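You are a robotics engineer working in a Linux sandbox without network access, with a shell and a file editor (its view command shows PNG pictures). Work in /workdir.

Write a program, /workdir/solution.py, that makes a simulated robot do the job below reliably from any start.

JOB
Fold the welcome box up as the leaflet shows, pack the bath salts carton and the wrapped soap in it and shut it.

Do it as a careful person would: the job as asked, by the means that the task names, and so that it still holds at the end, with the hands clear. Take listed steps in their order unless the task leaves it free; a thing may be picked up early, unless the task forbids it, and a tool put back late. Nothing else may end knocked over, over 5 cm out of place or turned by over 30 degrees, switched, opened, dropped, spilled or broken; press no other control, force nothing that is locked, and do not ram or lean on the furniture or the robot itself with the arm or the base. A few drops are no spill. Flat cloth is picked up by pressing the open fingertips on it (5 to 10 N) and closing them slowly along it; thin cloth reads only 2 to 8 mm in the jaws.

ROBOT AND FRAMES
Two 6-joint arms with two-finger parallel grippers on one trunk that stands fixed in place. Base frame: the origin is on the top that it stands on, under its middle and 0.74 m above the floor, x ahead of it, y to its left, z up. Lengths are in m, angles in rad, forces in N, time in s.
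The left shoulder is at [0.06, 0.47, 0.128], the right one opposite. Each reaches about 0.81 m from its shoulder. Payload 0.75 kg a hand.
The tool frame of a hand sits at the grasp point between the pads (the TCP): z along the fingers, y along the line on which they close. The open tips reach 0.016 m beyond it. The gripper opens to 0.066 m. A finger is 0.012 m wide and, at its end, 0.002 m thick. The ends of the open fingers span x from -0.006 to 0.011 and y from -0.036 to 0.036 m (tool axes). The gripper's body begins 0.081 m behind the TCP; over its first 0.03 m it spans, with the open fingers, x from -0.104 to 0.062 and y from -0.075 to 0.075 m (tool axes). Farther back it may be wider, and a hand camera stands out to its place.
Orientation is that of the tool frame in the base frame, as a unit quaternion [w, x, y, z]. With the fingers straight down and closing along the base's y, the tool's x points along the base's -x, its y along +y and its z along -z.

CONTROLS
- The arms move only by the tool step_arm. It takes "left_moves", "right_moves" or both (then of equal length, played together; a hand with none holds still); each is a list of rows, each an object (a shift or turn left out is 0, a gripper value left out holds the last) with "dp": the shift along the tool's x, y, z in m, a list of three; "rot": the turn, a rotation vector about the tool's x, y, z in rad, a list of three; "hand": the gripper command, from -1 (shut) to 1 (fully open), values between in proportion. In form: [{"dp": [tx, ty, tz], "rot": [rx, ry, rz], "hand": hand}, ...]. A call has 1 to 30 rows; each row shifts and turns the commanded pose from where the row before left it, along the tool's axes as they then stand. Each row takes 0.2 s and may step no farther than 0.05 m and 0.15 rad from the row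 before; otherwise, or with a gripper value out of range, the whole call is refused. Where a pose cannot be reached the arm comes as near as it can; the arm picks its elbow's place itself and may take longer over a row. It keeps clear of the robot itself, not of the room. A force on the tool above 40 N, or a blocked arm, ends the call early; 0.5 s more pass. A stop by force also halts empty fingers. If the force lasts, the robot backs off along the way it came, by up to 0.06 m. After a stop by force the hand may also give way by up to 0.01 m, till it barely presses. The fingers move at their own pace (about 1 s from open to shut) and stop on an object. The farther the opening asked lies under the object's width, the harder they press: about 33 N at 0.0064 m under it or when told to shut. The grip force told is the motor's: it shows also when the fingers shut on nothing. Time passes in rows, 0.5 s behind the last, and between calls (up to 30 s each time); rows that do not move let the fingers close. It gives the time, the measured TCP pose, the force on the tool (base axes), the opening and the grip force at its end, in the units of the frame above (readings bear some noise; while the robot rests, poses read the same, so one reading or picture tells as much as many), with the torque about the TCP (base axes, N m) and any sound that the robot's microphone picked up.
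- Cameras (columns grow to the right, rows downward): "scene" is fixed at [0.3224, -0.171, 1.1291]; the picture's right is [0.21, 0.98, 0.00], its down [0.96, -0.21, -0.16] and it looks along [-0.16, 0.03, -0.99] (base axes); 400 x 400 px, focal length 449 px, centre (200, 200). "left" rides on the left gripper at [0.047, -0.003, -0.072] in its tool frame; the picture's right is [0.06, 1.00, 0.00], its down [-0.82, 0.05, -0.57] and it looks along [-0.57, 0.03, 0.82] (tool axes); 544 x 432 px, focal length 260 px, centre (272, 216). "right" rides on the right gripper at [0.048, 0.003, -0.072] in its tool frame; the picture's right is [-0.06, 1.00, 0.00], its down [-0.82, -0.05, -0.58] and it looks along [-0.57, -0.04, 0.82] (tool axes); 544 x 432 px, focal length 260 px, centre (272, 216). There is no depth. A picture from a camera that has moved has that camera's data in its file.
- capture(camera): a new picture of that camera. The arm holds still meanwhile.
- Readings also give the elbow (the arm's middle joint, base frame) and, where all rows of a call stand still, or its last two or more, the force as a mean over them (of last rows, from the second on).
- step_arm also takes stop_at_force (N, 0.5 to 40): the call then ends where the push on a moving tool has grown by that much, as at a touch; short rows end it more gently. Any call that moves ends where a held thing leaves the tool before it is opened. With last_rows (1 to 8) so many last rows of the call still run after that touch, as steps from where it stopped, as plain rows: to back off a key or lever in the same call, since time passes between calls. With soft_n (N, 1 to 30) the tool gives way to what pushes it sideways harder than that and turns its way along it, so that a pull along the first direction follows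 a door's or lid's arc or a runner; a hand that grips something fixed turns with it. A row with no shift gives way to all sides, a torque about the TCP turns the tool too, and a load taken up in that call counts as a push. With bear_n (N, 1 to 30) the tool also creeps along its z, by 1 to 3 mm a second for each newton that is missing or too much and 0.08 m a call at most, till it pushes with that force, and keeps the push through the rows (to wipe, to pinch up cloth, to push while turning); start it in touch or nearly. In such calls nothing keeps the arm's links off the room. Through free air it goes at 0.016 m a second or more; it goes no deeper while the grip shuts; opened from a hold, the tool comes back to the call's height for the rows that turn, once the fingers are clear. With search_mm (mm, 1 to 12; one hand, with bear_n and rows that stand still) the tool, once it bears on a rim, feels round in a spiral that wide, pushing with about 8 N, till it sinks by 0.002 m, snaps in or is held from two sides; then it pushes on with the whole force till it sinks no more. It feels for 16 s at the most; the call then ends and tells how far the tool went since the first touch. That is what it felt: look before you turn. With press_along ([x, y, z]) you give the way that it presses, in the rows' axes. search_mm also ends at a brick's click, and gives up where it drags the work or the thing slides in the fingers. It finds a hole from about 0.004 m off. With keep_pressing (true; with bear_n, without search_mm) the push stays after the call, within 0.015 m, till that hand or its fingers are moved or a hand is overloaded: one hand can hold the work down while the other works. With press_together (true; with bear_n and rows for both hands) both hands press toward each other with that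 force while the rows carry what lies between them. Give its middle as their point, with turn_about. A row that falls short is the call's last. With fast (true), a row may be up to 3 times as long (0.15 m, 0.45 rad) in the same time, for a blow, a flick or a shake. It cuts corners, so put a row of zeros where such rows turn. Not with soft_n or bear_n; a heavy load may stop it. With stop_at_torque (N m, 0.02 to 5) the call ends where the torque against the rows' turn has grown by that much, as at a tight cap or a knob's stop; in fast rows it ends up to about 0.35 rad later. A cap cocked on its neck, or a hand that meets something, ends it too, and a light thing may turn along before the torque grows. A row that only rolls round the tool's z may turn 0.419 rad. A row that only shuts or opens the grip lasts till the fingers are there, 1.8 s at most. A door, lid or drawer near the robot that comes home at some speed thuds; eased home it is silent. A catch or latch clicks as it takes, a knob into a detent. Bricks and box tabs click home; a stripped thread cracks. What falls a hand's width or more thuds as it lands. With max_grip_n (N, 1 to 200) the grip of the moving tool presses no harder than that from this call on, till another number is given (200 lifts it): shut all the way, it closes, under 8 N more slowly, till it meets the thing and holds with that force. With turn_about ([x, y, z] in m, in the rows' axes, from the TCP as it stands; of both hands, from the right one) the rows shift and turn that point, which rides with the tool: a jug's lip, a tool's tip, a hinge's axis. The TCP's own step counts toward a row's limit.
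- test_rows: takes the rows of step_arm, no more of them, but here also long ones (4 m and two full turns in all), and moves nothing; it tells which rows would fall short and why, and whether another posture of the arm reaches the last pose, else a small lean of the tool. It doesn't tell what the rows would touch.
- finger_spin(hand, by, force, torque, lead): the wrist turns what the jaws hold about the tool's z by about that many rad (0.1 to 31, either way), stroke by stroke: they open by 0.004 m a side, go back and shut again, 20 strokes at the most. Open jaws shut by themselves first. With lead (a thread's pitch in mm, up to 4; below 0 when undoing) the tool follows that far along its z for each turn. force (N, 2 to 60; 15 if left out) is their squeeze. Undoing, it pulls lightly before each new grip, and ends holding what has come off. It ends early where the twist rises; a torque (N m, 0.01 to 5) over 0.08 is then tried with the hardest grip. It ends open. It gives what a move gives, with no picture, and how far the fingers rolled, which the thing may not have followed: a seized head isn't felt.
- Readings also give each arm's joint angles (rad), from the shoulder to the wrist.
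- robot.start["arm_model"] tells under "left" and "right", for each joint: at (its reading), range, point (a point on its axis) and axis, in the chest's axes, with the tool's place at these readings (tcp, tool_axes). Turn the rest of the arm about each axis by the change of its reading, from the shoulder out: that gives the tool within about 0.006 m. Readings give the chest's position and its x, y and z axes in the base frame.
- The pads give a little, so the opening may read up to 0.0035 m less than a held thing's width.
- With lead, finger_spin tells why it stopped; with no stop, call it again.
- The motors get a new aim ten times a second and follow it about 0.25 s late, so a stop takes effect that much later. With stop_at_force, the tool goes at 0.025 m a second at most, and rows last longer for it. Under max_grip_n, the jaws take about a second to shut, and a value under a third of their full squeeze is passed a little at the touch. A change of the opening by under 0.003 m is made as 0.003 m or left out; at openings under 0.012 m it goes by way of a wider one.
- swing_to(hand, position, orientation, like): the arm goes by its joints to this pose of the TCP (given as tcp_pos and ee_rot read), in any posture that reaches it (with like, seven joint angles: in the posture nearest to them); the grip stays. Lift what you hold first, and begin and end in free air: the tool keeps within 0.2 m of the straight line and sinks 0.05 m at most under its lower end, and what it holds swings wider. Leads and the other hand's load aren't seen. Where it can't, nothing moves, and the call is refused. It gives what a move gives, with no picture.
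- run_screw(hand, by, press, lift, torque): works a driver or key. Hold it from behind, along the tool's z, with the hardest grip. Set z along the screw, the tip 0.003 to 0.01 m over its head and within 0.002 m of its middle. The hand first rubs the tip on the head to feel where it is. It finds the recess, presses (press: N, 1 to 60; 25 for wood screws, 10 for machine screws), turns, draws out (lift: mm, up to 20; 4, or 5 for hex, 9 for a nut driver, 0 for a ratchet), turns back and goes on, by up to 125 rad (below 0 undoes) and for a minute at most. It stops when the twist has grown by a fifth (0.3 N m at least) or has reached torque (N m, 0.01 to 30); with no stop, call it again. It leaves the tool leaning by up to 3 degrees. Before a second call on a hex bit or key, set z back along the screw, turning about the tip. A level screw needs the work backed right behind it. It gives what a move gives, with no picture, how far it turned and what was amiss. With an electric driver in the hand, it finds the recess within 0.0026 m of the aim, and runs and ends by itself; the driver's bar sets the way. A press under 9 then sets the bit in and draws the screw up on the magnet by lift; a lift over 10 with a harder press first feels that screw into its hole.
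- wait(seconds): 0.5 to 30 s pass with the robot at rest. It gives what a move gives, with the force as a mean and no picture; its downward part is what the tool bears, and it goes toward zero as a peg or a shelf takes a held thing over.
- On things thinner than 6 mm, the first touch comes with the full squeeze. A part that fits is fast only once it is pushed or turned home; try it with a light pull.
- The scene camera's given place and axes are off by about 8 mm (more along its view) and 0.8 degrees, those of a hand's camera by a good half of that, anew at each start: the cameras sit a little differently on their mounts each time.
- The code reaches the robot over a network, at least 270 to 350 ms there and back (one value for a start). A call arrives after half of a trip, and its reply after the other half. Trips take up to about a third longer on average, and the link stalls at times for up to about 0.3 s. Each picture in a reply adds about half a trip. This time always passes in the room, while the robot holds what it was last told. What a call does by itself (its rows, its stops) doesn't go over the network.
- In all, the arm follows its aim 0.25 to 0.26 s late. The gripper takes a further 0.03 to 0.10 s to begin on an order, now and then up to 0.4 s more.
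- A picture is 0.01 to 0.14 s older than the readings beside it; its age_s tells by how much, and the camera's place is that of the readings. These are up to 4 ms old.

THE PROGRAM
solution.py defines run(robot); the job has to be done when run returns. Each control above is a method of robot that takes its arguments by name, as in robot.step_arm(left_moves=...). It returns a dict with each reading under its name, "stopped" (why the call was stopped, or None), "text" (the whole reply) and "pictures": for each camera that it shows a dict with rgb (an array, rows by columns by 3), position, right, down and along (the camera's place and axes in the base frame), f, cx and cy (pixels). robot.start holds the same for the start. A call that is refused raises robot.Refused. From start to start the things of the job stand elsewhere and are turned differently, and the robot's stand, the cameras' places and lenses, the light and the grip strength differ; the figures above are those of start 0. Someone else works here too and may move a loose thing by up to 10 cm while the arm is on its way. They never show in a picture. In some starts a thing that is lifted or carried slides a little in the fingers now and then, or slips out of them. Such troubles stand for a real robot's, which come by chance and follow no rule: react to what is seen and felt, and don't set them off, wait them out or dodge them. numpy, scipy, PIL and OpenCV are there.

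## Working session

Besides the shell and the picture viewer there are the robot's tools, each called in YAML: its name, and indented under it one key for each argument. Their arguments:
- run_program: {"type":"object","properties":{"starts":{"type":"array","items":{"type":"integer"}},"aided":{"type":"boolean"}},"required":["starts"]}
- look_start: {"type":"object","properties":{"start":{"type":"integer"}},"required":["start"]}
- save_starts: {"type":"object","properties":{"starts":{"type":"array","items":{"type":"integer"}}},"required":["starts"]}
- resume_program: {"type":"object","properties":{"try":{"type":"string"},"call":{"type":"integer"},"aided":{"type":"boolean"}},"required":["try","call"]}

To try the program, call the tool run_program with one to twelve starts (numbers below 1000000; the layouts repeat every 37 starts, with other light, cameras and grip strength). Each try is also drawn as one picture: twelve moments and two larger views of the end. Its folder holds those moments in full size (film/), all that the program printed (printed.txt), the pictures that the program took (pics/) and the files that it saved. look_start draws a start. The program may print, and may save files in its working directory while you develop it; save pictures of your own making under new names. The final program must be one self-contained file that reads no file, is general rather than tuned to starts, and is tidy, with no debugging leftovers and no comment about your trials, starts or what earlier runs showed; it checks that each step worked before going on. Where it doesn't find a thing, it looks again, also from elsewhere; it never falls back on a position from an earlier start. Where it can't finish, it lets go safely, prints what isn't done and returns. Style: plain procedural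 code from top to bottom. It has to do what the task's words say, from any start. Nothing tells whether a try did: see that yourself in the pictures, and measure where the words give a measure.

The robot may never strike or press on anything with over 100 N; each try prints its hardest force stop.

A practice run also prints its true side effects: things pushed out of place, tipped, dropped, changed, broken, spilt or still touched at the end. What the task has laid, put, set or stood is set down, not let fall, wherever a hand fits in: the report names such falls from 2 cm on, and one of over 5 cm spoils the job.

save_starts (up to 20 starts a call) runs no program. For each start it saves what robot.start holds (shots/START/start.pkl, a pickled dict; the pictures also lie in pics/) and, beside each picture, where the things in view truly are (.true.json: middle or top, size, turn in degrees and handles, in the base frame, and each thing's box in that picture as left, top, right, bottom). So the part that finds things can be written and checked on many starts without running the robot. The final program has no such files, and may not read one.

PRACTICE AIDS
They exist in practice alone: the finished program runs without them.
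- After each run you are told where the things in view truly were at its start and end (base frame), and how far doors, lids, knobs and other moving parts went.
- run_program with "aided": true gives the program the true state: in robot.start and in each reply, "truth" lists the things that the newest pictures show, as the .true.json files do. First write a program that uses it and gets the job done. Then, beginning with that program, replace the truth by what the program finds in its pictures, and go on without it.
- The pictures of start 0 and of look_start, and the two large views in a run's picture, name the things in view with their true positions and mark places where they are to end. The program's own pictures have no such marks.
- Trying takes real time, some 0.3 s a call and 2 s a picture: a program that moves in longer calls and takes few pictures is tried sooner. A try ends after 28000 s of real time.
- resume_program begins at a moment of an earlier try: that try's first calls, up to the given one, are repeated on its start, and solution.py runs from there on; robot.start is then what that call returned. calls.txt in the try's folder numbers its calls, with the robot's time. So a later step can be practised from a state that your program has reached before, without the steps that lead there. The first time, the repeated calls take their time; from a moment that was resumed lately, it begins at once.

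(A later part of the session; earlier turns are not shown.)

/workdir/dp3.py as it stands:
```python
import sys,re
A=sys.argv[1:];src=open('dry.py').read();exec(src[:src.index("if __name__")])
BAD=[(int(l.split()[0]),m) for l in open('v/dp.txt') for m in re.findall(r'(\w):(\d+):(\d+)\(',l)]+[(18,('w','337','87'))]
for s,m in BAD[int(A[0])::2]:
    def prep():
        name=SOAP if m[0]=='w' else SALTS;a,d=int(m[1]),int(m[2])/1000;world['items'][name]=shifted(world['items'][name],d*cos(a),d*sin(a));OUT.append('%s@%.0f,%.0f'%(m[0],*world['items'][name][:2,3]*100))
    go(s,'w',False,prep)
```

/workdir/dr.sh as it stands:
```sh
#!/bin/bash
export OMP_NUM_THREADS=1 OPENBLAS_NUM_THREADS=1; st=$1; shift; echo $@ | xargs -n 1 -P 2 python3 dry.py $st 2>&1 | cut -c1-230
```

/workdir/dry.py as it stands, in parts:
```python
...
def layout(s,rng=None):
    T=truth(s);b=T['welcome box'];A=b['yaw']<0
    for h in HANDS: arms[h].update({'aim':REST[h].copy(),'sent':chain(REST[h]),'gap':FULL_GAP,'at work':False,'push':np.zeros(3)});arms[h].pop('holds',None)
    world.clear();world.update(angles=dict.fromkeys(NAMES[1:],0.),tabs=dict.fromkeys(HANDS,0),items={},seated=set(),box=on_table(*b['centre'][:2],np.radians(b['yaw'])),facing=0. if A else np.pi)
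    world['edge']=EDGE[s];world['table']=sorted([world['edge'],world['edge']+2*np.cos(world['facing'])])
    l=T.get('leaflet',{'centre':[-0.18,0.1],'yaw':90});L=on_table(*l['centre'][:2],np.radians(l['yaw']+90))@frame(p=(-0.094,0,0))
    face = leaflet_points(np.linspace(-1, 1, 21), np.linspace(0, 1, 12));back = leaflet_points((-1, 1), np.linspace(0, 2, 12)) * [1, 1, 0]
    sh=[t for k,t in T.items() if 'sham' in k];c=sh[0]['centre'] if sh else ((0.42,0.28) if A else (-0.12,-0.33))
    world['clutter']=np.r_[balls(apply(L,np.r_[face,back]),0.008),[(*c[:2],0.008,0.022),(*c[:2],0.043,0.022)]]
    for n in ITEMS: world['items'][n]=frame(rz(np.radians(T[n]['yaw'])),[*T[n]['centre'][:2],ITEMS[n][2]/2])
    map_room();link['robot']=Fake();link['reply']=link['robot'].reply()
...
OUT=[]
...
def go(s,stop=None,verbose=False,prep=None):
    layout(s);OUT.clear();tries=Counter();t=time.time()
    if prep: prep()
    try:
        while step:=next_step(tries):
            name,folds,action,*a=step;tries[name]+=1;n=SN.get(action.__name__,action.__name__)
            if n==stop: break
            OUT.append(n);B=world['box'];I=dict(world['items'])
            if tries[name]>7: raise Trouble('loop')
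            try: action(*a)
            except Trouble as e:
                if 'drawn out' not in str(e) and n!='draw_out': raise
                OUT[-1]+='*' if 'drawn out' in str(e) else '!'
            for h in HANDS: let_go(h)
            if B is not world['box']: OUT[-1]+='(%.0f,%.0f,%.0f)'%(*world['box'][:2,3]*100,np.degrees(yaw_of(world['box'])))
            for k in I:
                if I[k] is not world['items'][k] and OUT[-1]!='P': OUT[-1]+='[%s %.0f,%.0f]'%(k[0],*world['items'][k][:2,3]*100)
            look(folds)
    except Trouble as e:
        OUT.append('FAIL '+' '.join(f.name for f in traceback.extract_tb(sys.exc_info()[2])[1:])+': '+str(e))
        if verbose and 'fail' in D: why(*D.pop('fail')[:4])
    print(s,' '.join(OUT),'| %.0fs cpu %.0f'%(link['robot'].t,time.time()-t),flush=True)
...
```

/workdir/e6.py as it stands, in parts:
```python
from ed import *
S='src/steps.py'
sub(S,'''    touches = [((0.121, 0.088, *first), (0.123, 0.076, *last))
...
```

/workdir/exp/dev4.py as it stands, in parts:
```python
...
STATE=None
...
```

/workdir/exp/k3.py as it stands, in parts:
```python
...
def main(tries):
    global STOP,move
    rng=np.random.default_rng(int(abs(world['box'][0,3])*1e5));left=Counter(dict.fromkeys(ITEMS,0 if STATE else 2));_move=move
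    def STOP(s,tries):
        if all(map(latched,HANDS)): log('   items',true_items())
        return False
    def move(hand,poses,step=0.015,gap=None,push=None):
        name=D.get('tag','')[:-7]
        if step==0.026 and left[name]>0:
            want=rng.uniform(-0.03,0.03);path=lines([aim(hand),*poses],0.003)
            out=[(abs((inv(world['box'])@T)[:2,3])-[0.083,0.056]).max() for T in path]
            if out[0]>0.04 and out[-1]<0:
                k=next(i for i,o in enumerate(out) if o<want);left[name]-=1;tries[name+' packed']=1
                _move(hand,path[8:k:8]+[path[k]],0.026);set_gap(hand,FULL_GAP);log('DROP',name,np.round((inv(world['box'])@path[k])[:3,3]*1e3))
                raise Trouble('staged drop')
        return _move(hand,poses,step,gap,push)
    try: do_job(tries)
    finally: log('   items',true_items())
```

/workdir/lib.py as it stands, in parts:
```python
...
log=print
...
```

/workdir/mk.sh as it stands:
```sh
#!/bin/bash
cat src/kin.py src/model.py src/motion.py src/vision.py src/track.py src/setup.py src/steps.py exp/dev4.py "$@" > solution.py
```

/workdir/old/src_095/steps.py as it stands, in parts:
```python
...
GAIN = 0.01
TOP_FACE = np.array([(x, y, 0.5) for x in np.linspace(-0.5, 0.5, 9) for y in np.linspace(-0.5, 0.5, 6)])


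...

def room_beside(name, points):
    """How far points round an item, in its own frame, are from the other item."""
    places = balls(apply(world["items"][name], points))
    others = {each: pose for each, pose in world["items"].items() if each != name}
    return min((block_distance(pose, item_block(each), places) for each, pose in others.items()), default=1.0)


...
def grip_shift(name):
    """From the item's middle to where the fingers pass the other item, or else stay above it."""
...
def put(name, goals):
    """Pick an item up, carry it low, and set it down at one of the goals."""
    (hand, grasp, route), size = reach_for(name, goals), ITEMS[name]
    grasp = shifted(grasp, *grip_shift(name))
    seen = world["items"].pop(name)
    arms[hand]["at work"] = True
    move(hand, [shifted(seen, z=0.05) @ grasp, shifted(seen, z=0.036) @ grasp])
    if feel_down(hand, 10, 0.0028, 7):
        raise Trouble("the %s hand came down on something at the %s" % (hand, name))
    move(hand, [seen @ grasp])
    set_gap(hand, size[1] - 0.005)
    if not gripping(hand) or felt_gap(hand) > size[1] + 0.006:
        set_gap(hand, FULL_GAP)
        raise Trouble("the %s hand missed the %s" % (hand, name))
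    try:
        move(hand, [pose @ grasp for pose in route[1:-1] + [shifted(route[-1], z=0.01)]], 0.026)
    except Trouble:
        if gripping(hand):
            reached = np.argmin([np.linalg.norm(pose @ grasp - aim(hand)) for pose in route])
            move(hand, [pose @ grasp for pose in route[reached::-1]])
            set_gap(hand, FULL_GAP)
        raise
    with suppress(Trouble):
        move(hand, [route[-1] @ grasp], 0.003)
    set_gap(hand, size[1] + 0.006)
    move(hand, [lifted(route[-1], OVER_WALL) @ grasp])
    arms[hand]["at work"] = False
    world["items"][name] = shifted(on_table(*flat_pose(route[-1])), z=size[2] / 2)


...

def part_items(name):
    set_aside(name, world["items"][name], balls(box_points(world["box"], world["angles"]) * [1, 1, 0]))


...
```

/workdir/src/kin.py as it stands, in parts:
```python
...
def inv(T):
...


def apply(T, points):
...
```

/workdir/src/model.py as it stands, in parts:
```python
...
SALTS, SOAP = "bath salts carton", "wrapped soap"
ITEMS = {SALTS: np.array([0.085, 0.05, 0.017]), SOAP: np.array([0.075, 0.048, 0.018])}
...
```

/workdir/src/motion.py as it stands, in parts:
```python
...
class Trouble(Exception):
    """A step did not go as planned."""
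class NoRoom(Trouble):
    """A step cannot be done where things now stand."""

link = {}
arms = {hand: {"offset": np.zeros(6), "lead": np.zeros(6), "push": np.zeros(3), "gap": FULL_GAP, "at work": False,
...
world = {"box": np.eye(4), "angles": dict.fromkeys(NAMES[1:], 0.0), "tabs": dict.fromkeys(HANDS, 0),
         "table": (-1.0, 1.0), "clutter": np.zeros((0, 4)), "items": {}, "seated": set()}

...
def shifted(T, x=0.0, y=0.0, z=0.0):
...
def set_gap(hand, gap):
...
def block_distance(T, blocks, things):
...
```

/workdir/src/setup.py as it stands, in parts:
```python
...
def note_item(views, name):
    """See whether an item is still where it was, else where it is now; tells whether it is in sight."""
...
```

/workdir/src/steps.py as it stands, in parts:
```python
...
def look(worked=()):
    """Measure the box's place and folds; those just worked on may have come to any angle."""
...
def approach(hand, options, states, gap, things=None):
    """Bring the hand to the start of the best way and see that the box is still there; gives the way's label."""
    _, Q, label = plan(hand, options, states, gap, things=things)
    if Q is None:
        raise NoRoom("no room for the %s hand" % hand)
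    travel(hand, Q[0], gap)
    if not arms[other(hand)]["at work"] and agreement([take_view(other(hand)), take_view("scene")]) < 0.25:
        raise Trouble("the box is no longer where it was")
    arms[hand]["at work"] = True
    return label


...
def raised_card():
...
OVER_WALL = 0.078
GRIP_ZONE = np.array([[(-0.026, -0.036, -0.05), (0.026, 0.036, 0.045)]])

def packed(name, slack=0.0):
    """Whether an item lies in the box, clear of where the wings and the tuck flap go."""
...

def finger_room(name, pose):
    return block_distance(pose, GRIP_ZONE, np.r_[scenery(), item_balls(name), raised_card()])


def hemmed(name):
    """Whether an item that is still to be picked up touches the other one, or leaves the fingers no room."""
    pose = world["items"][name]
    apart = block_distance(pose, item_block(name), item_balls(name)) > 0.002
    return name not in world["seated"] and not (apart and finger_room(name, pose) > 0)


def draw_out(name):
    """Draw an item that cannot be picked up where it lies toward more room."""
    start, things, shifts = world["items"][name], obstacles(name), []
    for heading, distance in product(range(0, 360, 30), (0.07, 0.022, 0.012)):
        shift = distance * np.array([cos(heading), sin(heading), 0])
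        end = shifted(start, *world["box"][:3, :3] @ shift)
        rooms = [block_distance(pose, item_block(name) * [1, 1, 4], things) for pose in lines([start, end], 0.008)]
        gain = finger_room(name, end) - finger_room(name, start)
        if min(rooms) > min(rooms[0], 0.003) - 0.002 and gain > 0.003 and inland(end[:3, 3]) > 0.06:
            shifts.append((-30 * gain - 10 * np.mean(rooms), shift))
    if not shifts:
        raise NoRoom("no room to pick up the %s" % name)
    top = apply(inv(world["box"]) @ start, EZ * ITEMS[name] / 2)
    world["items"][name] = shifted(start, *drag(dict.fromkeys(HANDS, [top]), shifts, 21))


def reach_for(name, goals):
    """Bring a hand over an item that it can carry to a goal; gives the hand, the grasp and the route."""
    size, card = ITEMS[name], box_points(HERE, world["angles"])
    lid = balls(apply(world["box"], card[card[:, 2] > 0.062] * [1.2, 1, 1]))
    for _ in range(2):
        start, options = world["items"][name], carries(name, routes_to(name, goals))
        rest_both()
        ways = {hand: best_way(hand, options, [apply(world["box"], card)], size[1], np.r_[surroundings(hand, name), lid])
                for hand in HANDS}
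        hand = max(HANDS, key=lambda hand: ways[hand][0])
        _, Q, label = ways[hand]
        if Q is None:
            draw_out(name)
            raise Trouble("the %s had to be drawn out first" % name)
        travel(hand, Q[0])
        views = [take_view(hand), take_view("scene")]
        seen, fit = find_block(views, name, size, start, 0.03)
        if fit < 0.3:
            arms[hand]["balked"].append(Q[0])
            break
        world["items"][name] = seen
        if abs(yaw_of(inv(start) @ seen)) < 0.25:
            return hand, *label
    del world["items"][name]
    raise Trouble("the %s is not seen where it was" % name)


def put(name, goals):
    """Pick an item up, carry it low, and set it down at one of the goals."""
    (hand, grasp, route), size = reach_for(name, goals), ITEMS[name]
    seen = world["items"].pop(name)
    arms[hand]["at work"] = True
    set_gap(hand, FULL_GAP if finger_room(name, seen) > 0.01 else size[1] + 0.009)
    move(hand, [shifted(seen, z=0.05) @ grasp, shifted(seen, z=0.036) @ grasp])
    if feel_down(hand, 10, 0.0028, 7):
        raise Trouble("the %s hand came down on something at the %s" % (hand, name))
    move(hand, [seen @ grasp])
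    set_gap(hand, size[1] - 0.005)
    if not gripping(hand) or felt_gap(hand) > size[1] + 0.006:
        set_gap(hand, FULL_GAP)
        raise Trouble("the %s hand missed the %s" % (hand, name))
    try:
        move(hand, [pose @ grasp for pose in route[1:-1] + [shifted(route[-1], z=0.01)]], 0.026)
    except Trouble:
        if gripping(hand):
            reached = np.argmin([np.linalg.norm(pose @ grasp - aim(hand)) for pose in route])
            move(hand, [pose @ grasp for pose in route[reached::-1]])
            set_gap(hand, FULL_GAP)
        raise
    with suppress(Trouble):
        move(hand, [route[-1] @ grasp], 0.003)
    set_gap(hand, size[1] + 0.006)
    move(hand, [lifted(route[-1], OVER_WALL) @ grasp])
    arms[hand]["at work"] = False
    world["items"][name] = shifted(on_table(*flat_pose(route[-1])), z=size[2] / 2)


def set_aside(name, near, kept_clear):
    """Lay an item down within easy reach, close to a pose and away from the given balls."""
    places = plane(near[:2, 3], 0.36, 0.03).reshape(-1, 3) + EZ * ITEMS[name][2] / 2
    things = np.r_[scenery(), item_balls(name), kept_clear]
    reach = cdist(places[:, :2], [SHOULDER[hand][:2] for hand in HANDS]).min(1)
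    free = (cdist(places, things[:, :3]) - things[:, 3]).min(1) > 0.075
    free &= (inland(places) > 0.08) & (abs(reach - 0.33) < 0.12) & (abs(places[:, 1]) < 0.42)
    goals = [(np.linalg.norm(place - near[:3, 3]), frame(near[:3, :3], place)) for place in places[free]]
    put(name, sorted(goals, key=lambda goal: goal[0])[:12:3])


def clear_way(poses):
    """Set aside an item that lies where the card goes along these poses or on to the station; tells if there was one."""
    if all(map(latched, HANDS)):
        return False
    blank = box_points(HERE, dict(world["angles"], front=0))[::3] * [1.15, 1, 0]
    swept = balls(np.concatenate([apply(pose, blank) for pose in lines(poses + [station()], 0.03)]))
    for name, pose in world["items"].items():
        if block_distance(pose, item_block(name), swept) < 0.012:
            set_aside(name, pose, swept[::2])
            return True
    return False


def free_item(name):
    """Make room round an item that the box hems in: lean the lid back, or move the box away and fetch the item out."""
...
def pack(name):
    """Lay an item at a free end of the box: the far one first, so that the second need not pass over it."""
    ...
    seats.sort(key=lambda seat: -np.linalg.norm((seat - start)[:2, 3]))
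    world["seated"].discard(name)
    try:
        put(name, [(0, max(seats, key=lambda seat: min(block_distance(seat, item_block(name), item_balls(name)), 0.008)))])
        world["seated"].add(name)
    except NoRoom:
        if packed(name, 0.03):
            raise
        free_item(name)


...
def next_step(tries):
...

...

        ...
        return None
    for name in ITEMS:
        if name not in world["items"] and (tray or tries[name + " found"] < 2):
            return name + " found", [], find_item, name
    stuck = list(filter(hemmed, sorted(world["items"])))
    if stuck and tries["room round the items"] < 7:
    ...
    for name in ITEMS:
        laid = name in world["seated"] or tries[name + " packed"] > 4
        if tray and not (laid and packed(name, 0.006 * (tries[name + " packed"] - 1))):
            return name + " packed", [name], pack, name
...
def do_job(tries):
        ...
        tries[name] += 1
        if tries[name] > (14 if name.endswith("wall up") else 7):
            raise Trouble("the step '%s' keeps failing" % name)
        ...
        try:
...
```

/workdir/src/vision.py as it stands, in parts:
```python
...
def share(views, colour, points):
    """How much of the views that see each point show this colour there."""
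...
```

```bash
cd /workdir && cat ed.py && python3 - <<'E'
s=open('src/steps.py').read();o=open('old/src_095/steps.py').read()
def sub(a,b):
    global s
    assert s.count(a)==1,(s.count(a),a);s=s.replace(a,b)
def grab(a,b): return o[o.index(a):o.index(b)]
sub('GRIP_ZONE = ','TOP_FACE = np.array([(x, y, 0.5) for x in np.linspace(-0.5, 0.5, 9) for y in np.linspace(-0.5, 0.5, 6)])\nGRIP_ZONE = ')
sub(s[s.index('def hemmed'):s.index('def draw_out')],'')
sub('def finger_room',grab('def room_beside','def draw_out')+'def finger_room')
sub('''        if Q is None:
            draw_out(name)''','''        if Q is None or block_distance(start, GRIP_ZONE, raised_card()) < 0:
            draw_out(name)''')
sub('''        world["items"][name] = seen
''','''        world["items"][name] = seen
        for each in set(world["items"]) - {name}:
            note_item(views, each)
            if share(views[:1], each, apply(seen, TOP_FACE * size * [0.85, 0.85, 1])).mean() > 0.05:
                raise Trouble("the %s lies under the %s" % (name, each))
''')
sub('''    seen = world["items"].pop(name)
''','''    grasp = shifted(grasp, *grip_shift(name))
    seen = world["items"].pop(name)
''')
sub('def clear_way',grab('def part_items','def clear_way')+'def clear_way')
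sub(s[s.index('    stuck = list('):s.index('    for name in ITEMS:\n        laid')],'''    if any(map(huddled, world["items"])) and (turn := tries["items apart"]) < 6:
        return "items apart", list(ITEMS), draw_out if turn % 3 == 2 else part_items, (SOAP, SALTS)[turn % 2]
''')
sub('''        if tray and not (laid and packed(name, 0.006 * (tries[name + " packed"] - 1))):''','''        if tray and not (laid and packed(name, min(0.006 * (tries[name + " packed"] - 1), 0.03))):''')
sub('''(14 if name.endswith("wall up") else 7)''','''(14 if name.endswith(("wall up", "packed")) else 7)''')
open('src/steps.py','w').write(s)
E
grep -n "finger_room\|hemmed" src/steps.py; sed -n '/^def colours/,/^def item_map/p' src/vision.py | head -40
```

```text
def sub(path,a,b):
    s=open(path).read();assert s.count(a)>=1,(path,a);open(path,'w').write(s.replace(a,b,1))
def cut(path,a,b,new):
    s=open(path).read();i=s.index(a);j=s.index(b,i+1) if b else len(s);open(path,'w').write(s[:i]+new+s[j:])
687:def finger_room(name, pose):
698:        gain = finger_room(name, end) - finger_room(name, start)
744:    set_gap(hand, FULL_GAP if finger_room(name, seen) > 0.01 else size[1] + 0.009)
def colours(view):
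    """Which pixels show what, judged by their tint and brightness against the wooden top."""
    if "colours" not in view:
        r, g, b = np.log(blur(view["rgb"], 0.7) + 2).transpose(2, 0, 1)
        tone = np.dstack([r - g, g - b, g])
        if view["camera"] not in wood_tones:
            pixels = project(view, plane(MIDDLE, 0.45, 0.008))
            seen = sample(tone, pixels)[sample(view["clear"], pixels) > 0.99]
            wood_tones[view["camera"]] = np.median(seen[seen[:, 0] > np.percentile(seen[:, 0], 95) - 0.12], 0)
        red, yellow, light = (tone - wood_tones[view["camera"]]).transpose(2, 0, 1)
        masks = {"anything": 1,
                 "wood": (red - 0.45 * yellow > -0.05) & (abs(yellow) < 0.25),
                 "card": (abs(red + 0.21) < 0.1) & (abs(yellow + 0.22) < 0.16) & (light > 0.45),
                 "paper": (red < -0.12) & (yellow < 0) & (light > 0.5),
                 SALTS: (red - 0.45 * yellow > -0.06) & (yellow < -0.42) & (light > -1.2),
                 SOAP: (yellow - 2 * red > 0.7) & (red < -0.2) & (light > -1.5)}
        view["colours"] = {name: mask * view["clear"] for name, mask in masks.items()}
    return view["colours"]


def share(views, colour, points):
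    """How much of the views that see each point show this colour there."""
    pixels = [project(view, points) for view in views]
    seen = sum(sample(view["clear"], at) for view, at in zip(views, pixels))
    return sum(sample(colours(view)[colour], at) for view, at in zip(views, pixels)) / np.maximum(seen, 1)


def on_table(x, y, yaw):
    return frame(rz(yaw), (x, y, 0))


def yaw_of(T):
    return np.arctan2(T[1, 0], T[0, 0])


def flat_pose(T):
    return np.array([*T[:2, 3], yaw_of(T)])


def placed(poses, points):
```

```bash
cd /workdir && python3 - <<'E'
from ed import *
p='src/steps.py'
sub(p,'''    world["seated"].discard(name)\n''','')
sub(p,'''        world["seated"].add(name)\n''','')
sub(p,'''        raise Trouble("the %s hand missed the %s" % (hand, name))
    try:''','''        raise Trouble("the %s hand missed the %s" % (hand, name))
    world["not set down"].add(name)
    try:''')
sub(p,'''    set_gap(hand, size[1] + 0.006)
''','''    set_gap(hand, size[1] + 0.006)
    world["not set down"].remove(name)
''')
sub(p,'''laid = name in world["seated"] or''','''laid = name not in world["not set down"] or''')
sub('src/motion.py','"seated": set()','"not set down": set()')
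sub('dry.py','seated=set(),','**{"not set down":set()},')
sub('exp/k3.py','0 if STATE else 2','0 if STATE else 1')
sub('exp/k3.py','rng.uniform(-0.03,0.03)','rng.uniform(-0.045,0.06)')
sub('exp/k3.py','if out[0]>0.04 and out[-1]<0','if out[0]>want+0.01 and out[-1]<want')
E
./dr.sh w 35 12 | tail -8; ./mk.sh exp/k3.py
```

```text
12 RF[w 2,-21] RF(32,3,98) RF FB(34,5,98) C(26,0,90) SF fe be fe be S S P P | 759s cpu 19
35 RF[w 22,31] RF(-1,-20,-87) RF FB(7,-16,-118) FB C(19,0,-90) SF fe be fe be S S P*[b 37,12] P(19,-10,-90) P(19,0,-90)[b 19,19] P P | 967s cpu 34
```

```bash
cd /workdir && python3 - <<'E'
from ed import *
p='src/steps.py'
sub(p,'''            draw_out(name)
            raise Trouble("the %s had to be drawn out first" % name)
''','''            raise NoGrasp("no room to pick up the %s" % name)
''')
sub(p,'''        raise NoRoom("no room to pick up the %s" % name)
    top''','''        raise NoRoom("no room to draw the %s out" % name)
    top''')
sub(p,'''    put(name, sorted(goals, key=lambda goal: goal[0])[:12:3])
''','''    try:
        put(name, sorted(goals, key=lambda goal: goal[0])[:12:3])
    except NoGrasp:
        draw_out(name)
''')
sub(p,'''    except NoRoom:
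        if packed(name, 0.03):
            raise
        free_item(name)
''','''    except NoGrasp:
        if packed(name, 0.03) or finger_room(name, start) < 0.005:
            return draw_out(name)
        free_item(name)
''')
sub('src/motion.py','''link = {}''','''class NoGrasp(NoRoom):
    """An item cannot be picked up where it lies."""


link = {}''')
E
./dr.sh w 35 | tail -8; export OMP_NUM_THREADS=1 OPENBLAS_NUM_THREADS=1; (python3 dp3.py 0 2>&1 | tail -12 | sed 's/SF fe be fe be S S//' | cut -c1-200) & (python3 dp3.py 1 2>&1 | tail -12 | sed 's/SF fe be fe be S S//' | cut -c1-200); wait
```

```text
35 RF[w 22,31] RF(-1,-20,-87) RF FB(7,-16,-118) FB C(19,0,-90) SF fe be fe be S S P(19,-10,-90) P(19,0,-90)[b 19,19] P P | 886s cpu 30
0 w@-0,-35 RF(37,-3,121) RF FB C(26,0,90)  P P P | 781s cpu 14
2 w@46,8 RF[b 32,22] RF[w 49,14] RF(-8,-19,-58) RF FB(7,-16,-118) FB C(19,0,-90)  P P | 934s cpu 26
12 b@15,-37 RF[w 2,-21] RF(32,3,98) RF FB(34,5,98) C(26,0,90)  P P P | 839s cpu 22
18 w@44,2 RF[b 1,20] RF[w 41,8] RF[w 32,23] RF(-2,-21,-96) RF FB(7,-15,-118) FB C(19,0,-90)  P P | 965s cpu 39
21 w@41,20 RF[b 21,31] RF(-1,-22,-119) RF FB(7,-15,-118) FB C(19,0,-90)  P P P(19,-10,-90) P r-0.25[b 18,-4] P FAIL pack draw_out: no room to draw the bath salts carton out | 936s cpu 42
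27 w@53,3 RF[b 34,23] RF(-8,-19,-58) RF FB(7,-16,-118) FB C(19,0,-90)  P P P | 956s cpu 24
35 b@40,21 RF[w 22,31] RF(-1,-20,-87) RF FB(7,-16,-118) FB C(19,0,-90)  P P(19,-10,-90) P(19,0,-90)[b 19,19] P P | 970s cpu 32
36 w@39,22 RF[b 29,30] RF(-4,-19,-73) RF FB(7,-16,-118) FB C(19,0,-90)  P P P | 914s cpu 25
1 w@41,19 RF[b 1,19] RF(-2,-21,-110) RF FB(7,-15,-118) FB C(19,0,-90)  P P(19,-10,-90) P r-0.25[b 18,-4] P FAIL pack draw_out: no room to draw the bath salts carton out | 849s cpu 33
11 w@43,3 RF[b 25,30] RF[w 43,10] RF[w 37,34] RF(-1,-22,-118) RF FB(7,-15,-118) FB C(19,0,-90)  P P | 929s cpu 32
18 w@48,5 RF[b 1,20] RF[w 45,11] RF[w 33,23] RF(-2,-21,-96) RF FB(7,-15,-118) FB C(19,0,-90)  P P | 964s cpu 35
20 b@5,33 RF[w 32,24] RF(-1,-21,-125) RF FB(7,-15,-118) FB C(19,0,-90)  P P P | 885s cpu 26
27 w@50,4 RF[b 34,23] RF[w 50,11] RF[w 47,35] RF(-8,-19,-58) RF FB(7,-16,-118) FB C(19,0,-90)  P P | 983s cpu 36
30 w@37,5 RF[b 6,26] RF[w 37,12] RF[w 31,24] RF(-5,-21,-124) RF FB(6,-14,-118) FB C(18,-0,-90)  P P | 956s cpu 33
36 b@44,3 RF[b 46,10] RF[b 34,28] RF[w 22,32] RF(-4,-19,-73) RF FB(7,-16,-118) FB C(19,0,-90)  P P | 944s cpu 34
18 w@47,1 RF[b 1,20] RF[w 44,8] RF[w 32,23] RF(-2,-21,-96) RF FB(7,-15,-118) FB C(19,0,-90)  P P | 965s cpu 35
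```

```bash
cd /workdir && python3 - <<'E'
from ed import *
sub('dry.py',"            if tries[name]>7","            ab={k:inv(B)@P for k,P in I.items() if tries[k+' packed'] and packed(k,0.03) and k not in folds}\n            if tries[name]>7")
sub('dry.py',"            look(folds)\n","            look(folds);world['items'].update({k:world['box']@P for k,P in ab.items()})\n")
sub('dry.py',"and OUT[-1]!='P'","and not packed(k)")
sub('dp3.py',"in BAD[int(A[0])::2]:","in (BAD[int(A[0])::2] if len(A)==1 else [b for b in BAD if b[0]==int(A[1])]):")
E
export OMP_NUM_THREADS=1 OPENBLAS_NUM_THREADS=1; (python3 dp3.py x 21 2>&1 | tail -5 | cut -c1-220) & (python3 dp3.py x 1 2>&1 | tail -5 | cut -c1-220); wait; ./mk.sh exp/k3.py
```

```text
21 w@41,20 RF[b 21,31] RF(-1,-22,-119) RF FB(7,-15,-118) FB C(19,0,-90) SF fe be fe be S S P P[w 38,14] P(19,-10,-90) P C(19,0,-90) | 915s cpu 30
1 w@41,19 RF[b 1,19] RF(-2,-21,-110) RF FB(7,-15,-118) FB C(19,0,-90) SF fe be fe be S S P P(19,-10,-90) P(19,0,-90)[w 38,13] P(19,-10,-90) P C(19,0,-90) | 955s cpu 31
```

run_program:
  starts: [35,12,0,4,6,20,22,34,15,23]
  aided: true

```text
start 35: the program ran to its end; ended at 2039 s after 1325 calls; force stops 0; side effects: hk salts was dropped, not set down; hk bar was dropped, not set down; bath salts carton was let fall 8 cm into its place; wrapped soap was let fall 6 cm into its place; picture: runs/097_start35/film.png
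truly, at the start (base frame, m): welcome box middle [0.093, -0.154, 0.001], turned -87.0 degrees; bath salts carton middle [0.433, 0.156, 0.009], turned -42.0 degrees; welcome box inside top [0.097, -0.154, 0.002], turned -87.0 degrees; wrapped soap middle [0.189, 0.133, 0.009], turned -84.0 degrees; leaflet middle [0.492, -0.232, 0.133], turned -89.0 degrees; welcome box tuck flap middle [0.341, -0.139, 0.001], turned to -0.0 degrees (shut 90.0, open 0.0); welcome box right lid wing middle [0.269, -0.243, 0.001], turned to 0.0 degrees (shut 90.0, open 0.0); welcome box lid middle [0.261, -0.144, 0.001], turned to -0.0 degrees (shut 90.0, open 0.0); welcome box left lid wing middle [0.257, -0.045, 0.001], turned to 0.0 degrees (shut 90.0, open 0.0); guest shampoo miniature middle [0.44, 0.25, 0.028], turned 171.0 degrees; welcome box right back ear middle [0.183, -0.257, 0.001], turned to 0.0 degrees (shut 90.0, open 0.0); welcome box back wall middle [0.178, -0.149, 0.001], turned to -0.0 degrees (shut 90.0, open 0.0); welcome box left back ear middle [0.169, -0.041, 0.001], turned to 0.0 degrees (shut 90.0, open 0.0); welcome box left inner wall middle [0.083, 0.021, 0.001], turned to 0.0 degrees (shut 90.0, open 0.0); welcome box left wall top middle [0.084, -0.009, 0.001], turned to 0.0 degrees (shut 90.0, open 0.0); welcome box right outer wall middle [0.1, -0.268, 0.001], turned to -0.0 degrees (shut 90.0, open 0.0)
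truly, at the end (base frame, m): welcome box right wall top middle [0.185, -0.082, 0.058], turned to 87.7 degrees (shut 90.0, open 0.0); welcome box left wall top middle [0.179, 0.086, 0.058], turned to 88.8 degrees (shut 90.0, open 0.0); welcome box right lid wing middle [0.184, -0.072, 0.035], turned to 98.2 degrees (shut 90.0, open 0.0); welcome box left lid wing middle [0.178, 0.065, 0.041], turned to 133.7 degrees (shut 90.0, open 0.0); welcome box right outer wall middle [0.185, -0.084, 0.03], turned to 89.5 degrees (shut 90.0, open 0.0); welcome box right inner wall middle [0.185, -0.079, 0.03], turned to 91.6 degrees (shut 90.0, open 0.0); welcome box left outer wall middle [0.179, 0.088, 0.03], turned to 89.5 degrees (shut 90.0, open 0.0); welcome box left inner wall middle [0.179, 0.083, 0.03], turned to 90.8 degrees (shut 90.0, open 0.0); welcome box lid middle [0.182, 0.002, 0.056], turned to 90.8 degrees (shut 90.0, open 0.0); welcome box front wall middle [0.126, 0.0, 0.029], turned to 89.3 degrees (shut 90.0, open 0.0); welcome box tuck flap middle [0.128, 0.0, 0.029], turned to 88.7 degrees (shut 90.0, open 0.0); welcome box back wall middle [0.237, 0.004, 0.03], turned to 91.1 degrees (shut 90.0, open 0.0); leaflet middle [0.492, -0.232, 0.133], turned -89.0 degrees; guest shampoo miniature middle [0.44, 0.25, 0.028], turned 171.0 degrees
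truly, parts that move: welcome box tuck flap turns from 90 (shut) to 0 (open) degrees: -0 at the start, -0.5 to 120.8 on the way, 88.7 at the end; welcome box right lid wing turns from 90 (shut) to 0 (open) degrees: 0 at the start, -0.6 to 172 on the way, 98.2 at the end; welcome box lid turns from 90 (shut) to 0 (open) degrees: -0 at the start, -32 to 90.8 on the way, 90.8 at the end; welcome box left lid wing turns from 90 (shut) to 0 (open) degrees: 0 at the start, -3.3 to 169.5 on the way, 133.7 at the end; welcome box right back ear turns from 90 (shut) to 0 (open) degrees: 0 at the start, -0.3 to 149.8 on the way, 89.5 at the end; welcome box back wall turns from 90 (shut) to 0 (open) degrees: -0 at the start, -0.1 to 140.7 on the way, 91.1 at the end; welcome box left back ear turns from 90 (shut) to 0 (open) degrees: 0 at the start, -1.1 to 147.1 on the way, 89.5 at the end; welcome box left inner wall turns from 90 (shut) to 0 (open) degrees: 0 at the start, 0 to 103.9 on the way, 90.8 at the end
bath salts carton packed: staged drop
wrapped soap packed: staged drop
wrapped soap packed: the right hand came down on something at the wrapped soap
wrapped soap packed: the right hand came down on something at the wrapped soap
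wrapped soap packed: the right hand came down on something at the wrapped soap
wrapped soap packed: stopped in row 5 (right hand): the held thing left the tool; the commanded pose is now the measured one

start 12: the program ran to its end; ended at 2123 s after 1358 calls; force stops 2, the hardest at 42 N; side effects: hk salts was dropped, not set down; bath salts carton was let fall 8 cm into its place; picture: runs/097_start12/film.png
truly, at the start (base frame, m): welcome box middle [0.215, 0.034, 0.001], turned 98.0 degrees; bath salts carton middle [0.115, -0.314, 0.009], turned -32.0 degrees; welcome box inside top [0.212, 0.034, 0.002], turned 98.0 degrees; wrapped soap middle [0.015, -0.176, 0.009], turned -127.0 degrees; welcome box left inner wall middle [0.24, -0.14, 0.001], turned to 0.0 degrees (shut 90.0, open 0.0); welcome box left wall top middle [0.236, -0.11, 0.001], turned to 0.0 degrees (shut 90.0, open 0.0); welcome box left outer wall middle [0.231, -0.079, 0.001], turned to -0.0 degrees (shut 90.0, open 0.0); welcome box right inner wall middle [0.191, 0.208, 0.001], turned to 0.0 degrees (shut 90.0, open 0.0); welcome box left front ear middle [0.313, -0.061, 0.001], turned to -0.0 degrees (shut 90.0, open 0.0); welcome box right front ear middle [0.283, 0.153, 0.001], turned to -0.0 degrees (shut 90.0, open 0.0); welcome box left back ear middle [0.148, -0.084, 0.001], turned to 0.0 degrees (shut 90.0, open 0.0); welcome box right wall top middle [0.195, 0.178, 0.001], turned to 0.0 degrees (shut 90.0, open 0.0)
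truly, at the end (base frame, m): welcome box middle [0.273, -0.008, 0.001], turned 85.0 degrees; bath salts carton middle [0.281, -0.05, 0.011], turned 177.0 degrees; welcome box right wall top middle [0.28, 0.076, 0.058], turned to 88.1 degrees (shut 90.0, open 0.0); welcome box left wall top middle [0.266, -0.091, 0.058], turned to 88.4 degrees (shut 90.0, open 0.0); welcome box right lid wing middle [0.283, 0.066, 0.044], turned to 97.2 degrees (shut 90.0, open 0.0); welcome box left lid wing middle [0.271, -0.082, 0.044], turned to 99.1 degrees (shut 90.0, open 0.0); welcome box right outer wall middle [0.28, 0.078, 0.03], turned to 89.5 degrees (shut 90.0, open 0.0); welcome box right inner wall middle [0.28, 0.073, 0.03], turned to 91.2 degrees (shut 90.0, open 0.0); welcome box left outer wall middle [0.266, -0.094, 0.03], turned to 89.5 degrees (shut 90.0, open 0.0); welcome box lid middle [0.273, -0.008, 0.065], turned to 82.0 degrees (shut 90.0, open 0.0); welcome box tuck flap middle [0.327, -0.012, 0.045], turned to 96.6 degrees (shut 90.0, open 0.0); welcome box front wall middle [0.329, -0.013, 0.029], turned to 89.4 degrees (shut 90.0, open 0.0); welcome box back wall middle [0.218, -0.003, 0.03], turned to 91.2 degrees (shut 90.0, open 0.0)
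truly, parts that move: welcome box left inner wall turns from 90 (shut) to 0 (open) degrees: 0 at the start, 0 to 105.2 on the way, 91 at the end; welcome box left wall top turns from 90 (shut) to 0 (open) degrees: 0 at the start, 0 to 101.2 on the way, 88.4 at the end; welcome box left outer wall turns from 90 (shut) to 0 (open) degrees: -0 at the start, -0.1 to 90.5 on the way, 89.5 at the end; welcome box right inner wall turns from 90 (shut) to 0 (open) degrees: 0 at the start, 0 to 106.6 on the way, 91.2 at the end; welcome box left front ear turns from 90 (shut) to 0 (open) degrees: -0 at the start, -26.1 to 146.2 on the way, 89.5 at the end; welcome box right front ear turns from 90 (shut) to 0 (open) degrees: -0 at the start, -26.1 to 146.7 on the way, 89.5 at the end; welcome box left back ear turns from 90 (shut) to 0 (open) degrees: 0 at the start, -0.1 to 149.6 on the way, 89.5 at the end; welcome box right wall top turns from 90 (shut) to 0 (open) degrees: 0 at the start, 0 to 103.5 on the way, 88.1 at the end
bath salts carton packed: the right arm falls short
bath salts carton packed: the right arm falls short
bath salts carton packed: the right arm falls short
bath salts carton packed: staged drop
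bath salts carton packed: the right hand came down on something at the bath salts carton
bath salts carton packed: the right hand came down on something at the bath salts carton
bath salts carton packed: the right hand came down on something at the bath salts carton
bath salts carton packed: the right hand came down on something at the bath salts carton
wrapped soap packed: staged drop
wing+: stopped in row 4 (right hand): the force on the tool passed its limit at 42 N (the readings are from after the stop); the commanded pose is now the measured one
wing+: stopped in row 1 (right hand): the force on the tool passed its limit at 40 N (the readings are from after the stop); the commanded pose is now the measured one
wing-: no room for the right hand
wing-: no room for the right hand

start 0: the program ran to its end; ended at 1337 s after 845 calls; force stops 0; side effects: none; picture: runs/097_start0/film.png
truly, at the start (base frame, m): welcome box middle [0.183, -0.03, 0.001], turned 121.0 degrees; bath salts carton middle [0.207, -0.296, 0.009], turned -178.0 degrees; welcome box inside top [0.18, -0.032, 0.002], turned 121.0 degrees; wrapped soap middle [0.03, -0.296, 0.009], turned -167.0 degrees; welcome box left inner wall middle [0.272, -0.181, 0.001], turned to 0.0 degrees (shut 90.0, open 0.0); welcome box left wall top middle [0.257, -0.155, 0.001], turned to 0.0 degrees (shut 90.0, open 0.0)
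truly, at the end (base frame, m): welcome box middle [0.253, 0.001, 0.001], turned 93.0 degrees; welcome box right wall top middle [0.249, 0.084, 0.058], turned to 88.5 degrees (shut 90.0, open 0.0); welcome box left wall top middle [0.258, -0.083, 0.058], turned to 87.4 degrees (shut 90.0, open 0.0); welcome box right lid wing middle [0.25, 0.075, 0.035], turned to 98.4 degrees (shut 90.0, open 0.0); welcome box left lid wing middle [0.258, -0.073, 0.035], turned to 99.5 degrees (shut 90.0, open 0.0); welcome box right outer wall middle [0.249, 0.087, 0.03], turned to 89.6 degrees (shut 90.0, open 0.0); welcome box left outer wall middle [0.258, -0.085, 0.03], turned to 89.5 degrees (shut 90.0, open 0.0); welcome box right inner wall middle [0.249, 0.082, 0.03], turned to 91.4 degrees (shut 90.0, open 0.0); welcome box left inner wall middle [0.257, -0.08, 0.03], turned to 92.2 degrees (shut 90.0, open 0.0); welcome box lid middle [0.253, 0.001, 0.056], turned to 91.1 degrees (shut 90.0, open 0.0); welcome box front wall middle [0.309, 0.004, 0.029], turned to 89.4 degrees (shut 90.0, open 0.0); welcome box tuck flap middle [0.307, 0.003, 0.028], turned to 88.5 degrees (shut 90.0, open 0.0); welcome box back wall middle [0.198, -0.002, 0.03], turned to 91.0 degrees (shut 90.0, open 0.0)
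truly, parts that move: welcome box left inner wall turns from 90 (shut) to 0 (open) degrees: 0 at the start, 0 to 107.3 on the way, 92.2 at the end; welcome box left wall top turns from 90 (shut) to 0 (open) degrees: 0 at the start, 0 to 101 on the way, 87.4 at the end; welcome box right front ear turns from 90 (shut) to 0 (open) degrees: -0 at the start, -23.3 to 147 on the way, 89.5 at the end; welcome box right inner wall turns from 90 (shut) to 0 (open) degrees: 0 at the start, -0.1 to 104.7 on the way, 91.4 at the end; welcome box right wall top turns from 90 (shut) to 0 (open) degrees: 0 at the start, 0 to 100.9 on the way, 88.5 at the end; welcome box right outer wall turns from 90 (shut) to 0 (open) degrees: -0 at the start, -1.5 to 90.4 on the way, 89.6 at the end; welcome box front wall turns from 90 (shut) to 0 (open) degrees: 0 at the start, -29 to 151 on the way, 89.4 at the end; welcome box left back ear turns from 90 (shut) to 0 (open) degrees: 0 at the start, -0.3 to 150.4 on the way, 89.5 at the end
bath salts carton packed: the right hand missed the bath salts carton
bath salts carton packed: staged drop
wrapped soap packed: staged drop

start 4: the program ran to its end; ended at 1549 s after 1033 calls; force stops 0; side effects: hk bar was dropped, not set down; wrapped soap was let fall 6 cm into its place; picture: runs/097_start4/film.png
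truly, at the start (base frame, m): welcome box middle [0.295, 0.079, 0.001], turned 103.0 degrees; bath salts carton middle [0.171, -0.272, 0.009], turned 99.0 degrees; welcome box inside top [0.291, 0.078, 0.002], turned 103.0 degrees; wrapped soap middle [0.032, -0.105, 0.009], turned 119.0 degrees; welcome box front wall middle [0.377, 0.098, 0.001], turned to 0.0 degrees (shut 90.0, open 0.0); welcome box left inner wall middle [0.335, -0.092, 0.001], turned to 0.0 degrees (shut 90.0, open 0.0); welcome box left front ear middle [0.401, -0.007, 0.001], turned to -0.0 degrees (shut 90.0, open 0.0); welcome box left wall top middle [0.328, -0.062, 0.001], turned to 0.0 degrees (shut 90.0, open 0.0); welcome box left outer wall middle [0.321, -0.032, 0.001], turned to -0.0 degrees (shut 90.0, open 0.0); welcome box back wall middle [0.213, 0.06, 0.001], turned to -0.0 degrees (shut 90.0, open 0.0); welcome box left back ear middle [0.239, -0.045, 0.001], turned to 0.0 degrees (shut 90.0, open 0.0); welcome box right front ear middle [0.352, 0.203, 0.001], turned to -0.0 degrees (shut 90.0, open 0.0); welcome box right outer wall middle [0.269, 0.191, 0.001], turned to -0.0 degrees (shut 90.0, open 0.0); welcome box right wall top middle [0.262, 0.221, 0.001], turned to 0.0 degrees (shut 90.0, open 0.0); welcome box right back ear middle [0.19, 0.166, 0.001], turned to 0.0 degrees (shut 90.0, open 0.0); welcome box left lid wing middle [0.152, -0.056, 0.001], turned to 0.0 degrees (shut 90.0, open 0.0)
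truly, at the end (base frame, m): welcome box right wall top middle [0.255, 0.092, 0.058], turned to 87.5 degrees (shut 90.0, open 0.0); welcome box left wall top middle [0.252, -0.076, 0.058], turned to 88.2 degrees (shut 90.0, open 0.0); welcome box right lid wing middle [0.256, 0.082, 0.035], turned to 98.5 degrees (shut 90.0, open 0.0); welcome box left lid wing middle [0.253, -0.066, 0.035], turned to 99.2 degrees (shut 90.0, open 0.0); welcome box right outer wall middle [0.255, 0.094, 0.03], turned to 89.6 degrees (shut 90.0, open 0.0); welcome box left outer wall middle [0.251, -0.078, 0.03], turned to 89.5 degrees (shut 90.0, open 0.0); welcome box right inner wall middle [0.255, 0.089, 0.03], turned to 92.4 degrees (shut 90.0, open 0.0); welcome box left inner wall middle [0.252, -0.073, 0.03], turned to 91.1 degrees (shut 90.0, open 0.0); welcome box lid middle [0.253, 0.008, 0.056], turned to 91.2 degrees (shut 90.0, open 0.0); welcome box front wall middle [0.31, 0.007, 0.029], turned to 89.4 degrees (shut 90.0, open 0.0)
truly, parts that move: welcome box front wall turns from 90 (shut) to 0 (open) degrees: 0 at the start, -27.6 to 151.7 on the way, 89.4 at the end; welcome box left inner wall turns from 90 (shut) to 0 (open) degrees: 0 at the start, -0.1 to 97.7 on the way, 91.1 at the end; welcome box left front ear turns from 90 (shut) to 0 (open) degrees: -0 at the start, -25.3 to 146.6 on the way, 89.5 at the end; welcome box left wall top turns from 90 (shut) to 0 (open) degrees: 0 at the start, -0.1 to 101.5 on the way, 88.2 at the end; welcome box left outer wall turns from 90 (shut) to 0 (open) degrees: -0 at the start, -0.8 to 90.5 on the way, 89.5 at the end; welcome box back wall turns from 90 (shut) to 0 (open) degrees: -0 at the start, -0 to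 142.4 on the way, 91 at the end; welcome box left back ear turns from 90 (shut) to 0 (open) degrees: 0 at the start, -1.1 to 149 on the way, 89.5 at the end; welcome box right front ear turns from 90 (shut) to 0 (open) degrees: -0 at the start, -25.3 to 145.7 on the way, 89.5 at the end
bath salts carton packed: staged drop
wrapped soap packed: staged drop
items apart: no room to draw the wrapped soap out
bath salts carton found: the bath salts carton is not in sight
bath salts carton found: the bath salts carton is not in sight
items apart: the bath salts carton lies under the wrapped soap
wrapped soap packed: no room for the left hand
wrapped soap packed: no room for the left hand
items apart: no room for the left hand
items apart: the bath salts carton lies under the wrapped soap

start 6: the program ran to its end; ended at 1688 s after 1037 calls; force stops 0; side effects: none; picture: runs/097_start6/film.png
truly, at the start (base frame, m): welcome box middle [0.126, -0.129, 0.001], turned -76.0 degrees; bath salts carton middle [0.247, 0.272, 0.009], turned 2.0 degrees; welcome box inside top [0.13, -0.128, 0.002], turned -76.0 degrees; wrapped soap middle [0.353, 0.119, 0.009], turned -94.0 degrees; leaflet middle [0.501, -0.212, 0.133], turned -94.0 degrees; welcome box right lid wing middle [0.314, -0.185, 0.001], turned to 0.0 degrees (shut 90.0, open 0.0); welcome box tuck flap middle [0.367, -0.071, 0.001], turned to -0.0 degrees (shut 90.0, open 0.0); welcome box lid middle [0.289, -0.089, 0.001], turned to -0.0 degrees (shut 90.0, open 0.0); welcome box left lid wing middle [0.268, 0.007, 0.001], turned to 0.0 degrees (shut 90.0, open 0.0); welcome box right back ear middle [0.232, -0.214, 0.001], turned to 0.0 degrees (shut 90.0, open 0.0); guest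 shampoo miniature middle [0.44, 0.3, 0.028], turned 171.0 degrees; welcome box back wall middle [0.208, -0.109, 0.001], turned to -0.0 degrees (shut 90.0, open 0.0); welcome box left back ear middle [0.181, -0.004, 0.001], turned to 0.0 degrees (shut 90.0, open 0.0); welcome box right outer wall middle [0.153, -0.24, 0.001], turned to -0.0 degrees (shut 90.0, open 0.0); welcome box right wall top middle [0.16, -0.27, 0.001], turned to 0.0 degrees (shut 90.0, open 0.0); welcome box right inner wall middle [0.167, -0.299, 0.001], turned to 0.0 degrees (shut 90.0, open 0.0)
truly, at the end (base frame, m): welcome box right wall top middle [0.184, -0.083, 0.058], turned to 89.2 degrees (shut 90.0, open 0.0); welcome box left wall top middle [0.195, 0.084, 0.058], turned to 87.9 degrees (shut 90.0, open 0.0); welcome box right lid wing middle [0.184, -0.074, 0.035], turned to 98.2 degrees (shut 90.0, open 0.0); welcome box left lid wing middle [0.193, 0.075, 0.035], turned to 99.4 degrees (shut 90.0, open 0.0); welcome box right outer wall middle [0.184, -0.085, 0.03], turned to 89.5 degrees (shut 90.0, open 0.0); welcome box left outer wall middle [0.195, 0.087, 0.03], turned to 89.6 degrees (shut 90.0, open 0.0); welcome box right inner wall middle [0.184, -0.08, 0.03], turned to 90.4 degrees (shut 90.0, open 0.0); welcome box left inner wall middle [0.194, 0.082, 0.03], turned to 92.1 degrees (shut 90.0, open 0.0); welcome box lid middle [0.189, 0.001, 0.056], turned to 91.0 degrees (shut 90.0, open 0.0); welcome box front wall middle [0.133, 0.004, 0.029], turned to 89.3 degrees (shut 90.0, open 0.0); welcome box back wall middle [0.245, -0.003, 0.03], turned to 91.1 degrees (shut 90.0, open 0.0); guest shampoo miniature middle [0.44, 0.3, 0.028], turned 171.0 degrees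; leaflet middle [0.501, -0.212, 0.133], turned -94.0 degrees
truly, parts that move: welcome box right lid wing turns from 90 (shut) to 0 (open) degrees: 0 at the start, -0.4 to 170 on the way, 98.2 at the end; welcome box tuck flap turns from 90 (shut) to 0 (open) degrees: -0 at the start, -7.6 to 120.9 on the way, 88.5 at the end; welcome box lid turns from 90 (shut) to 0 (open) degrees: -0 at the start, -25.4 to 91 on the way, 91 at the end; welcome box left lid wing turns from 90 (shut) to 0 (open) degrees: 0 at the start, -0.6 to 172 on the way, 99.4 at the end; welcome box right back ear turns from 90 (shut) to 0 (open) degrees: 0 at the start, -0.7 to 150.4 on the way, 89.5 at the end; welcome box back wall turns from 90 (shut) to 0 (open) degrees: -0 at the start, -0.1 to 141.2 on the way, 91.1 at the end; welcome box left back ear turns from 90 (shut) to 0 (open) degrees: 0 at the start, 0 to 144.9 on the way, 89.5 at the end; welcome box right outer wall turns from 90 (shut) to 0 (open) degrees: -0 at the start, -21.5 to 90.5 on the way, 89.5 at the end
bath salts carton packed: staged drop
bath salts carton packed: the bath salts carton is not seen where it was
wrapped soap packed: staged drop

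start 20: the program ran to its end; ended at 1491 s after 959 calls; force stops 0; side effects: none; picture: runs/097_start20/film.png
truly, at the start (base frame, m): welcome box middle [0.102, -0.21, 0.001], turned -125.0 degrees; bath salts carton middle [0.132, 0.279, 0.009], turned -4.0 degrees; welcome box inside top [0.106, -0.212, 0.002], turned -125.0 degrees; wrapped soap middle [0.287, 0.087, 0.009], turned -176.0 degrees; leaflet middle [0.473, -0.037, 0.133], turned -84.0 degrees; welcome box left inner wall middle [0.202, -0.065, 0.001], turned to 0.0 degrees (shut 90.0, open 0.0); welcome box left wall top middle [0.185, -0.09, 0.001], turned to 0.0 degrees (shut 90.0, open 0.0); welcome box left outer wall middle [0.167, -0.116, 0.001], turned to -0.0 degrees (shut 90.0, open 0.0); welcome box left back ear middle [0.232, -0.168, 0.001], turned to 0.0 degrees (shut 90.0, open 0.0); welcome box lid middle [0.24, -0.305, 0.001], turned to -0.0 degrees (shut 90.0, open 0.0); welcome box tuck flap middle [0.306, -0.351, 0.001], turned to -0.0 degrees (shut 90.0, open 0.0); welcome box left lid wing middle [0.298, -0.225, 0.001], turned to 0.0 degrees (shut 90.0, open 0.0); welcome box left front ear middle [0.095, -0.074, 0.001], turned to -0.0 degrees (shut 90.0, open 0.0); welcome box back wall middle [0.172, -0.258, 0.001], turned to -0.0 degrees (shut 90.0, open 0.0); welcome box right lid wing middle [0.186, -0.387, 0.001], turned to 0.0 degrees (shut 90.0, open 0.0); welcome box right back ear middle [0.109, -0.346, 0.001], turned to 0.0 degrees (shut 90.0, open 0.0)
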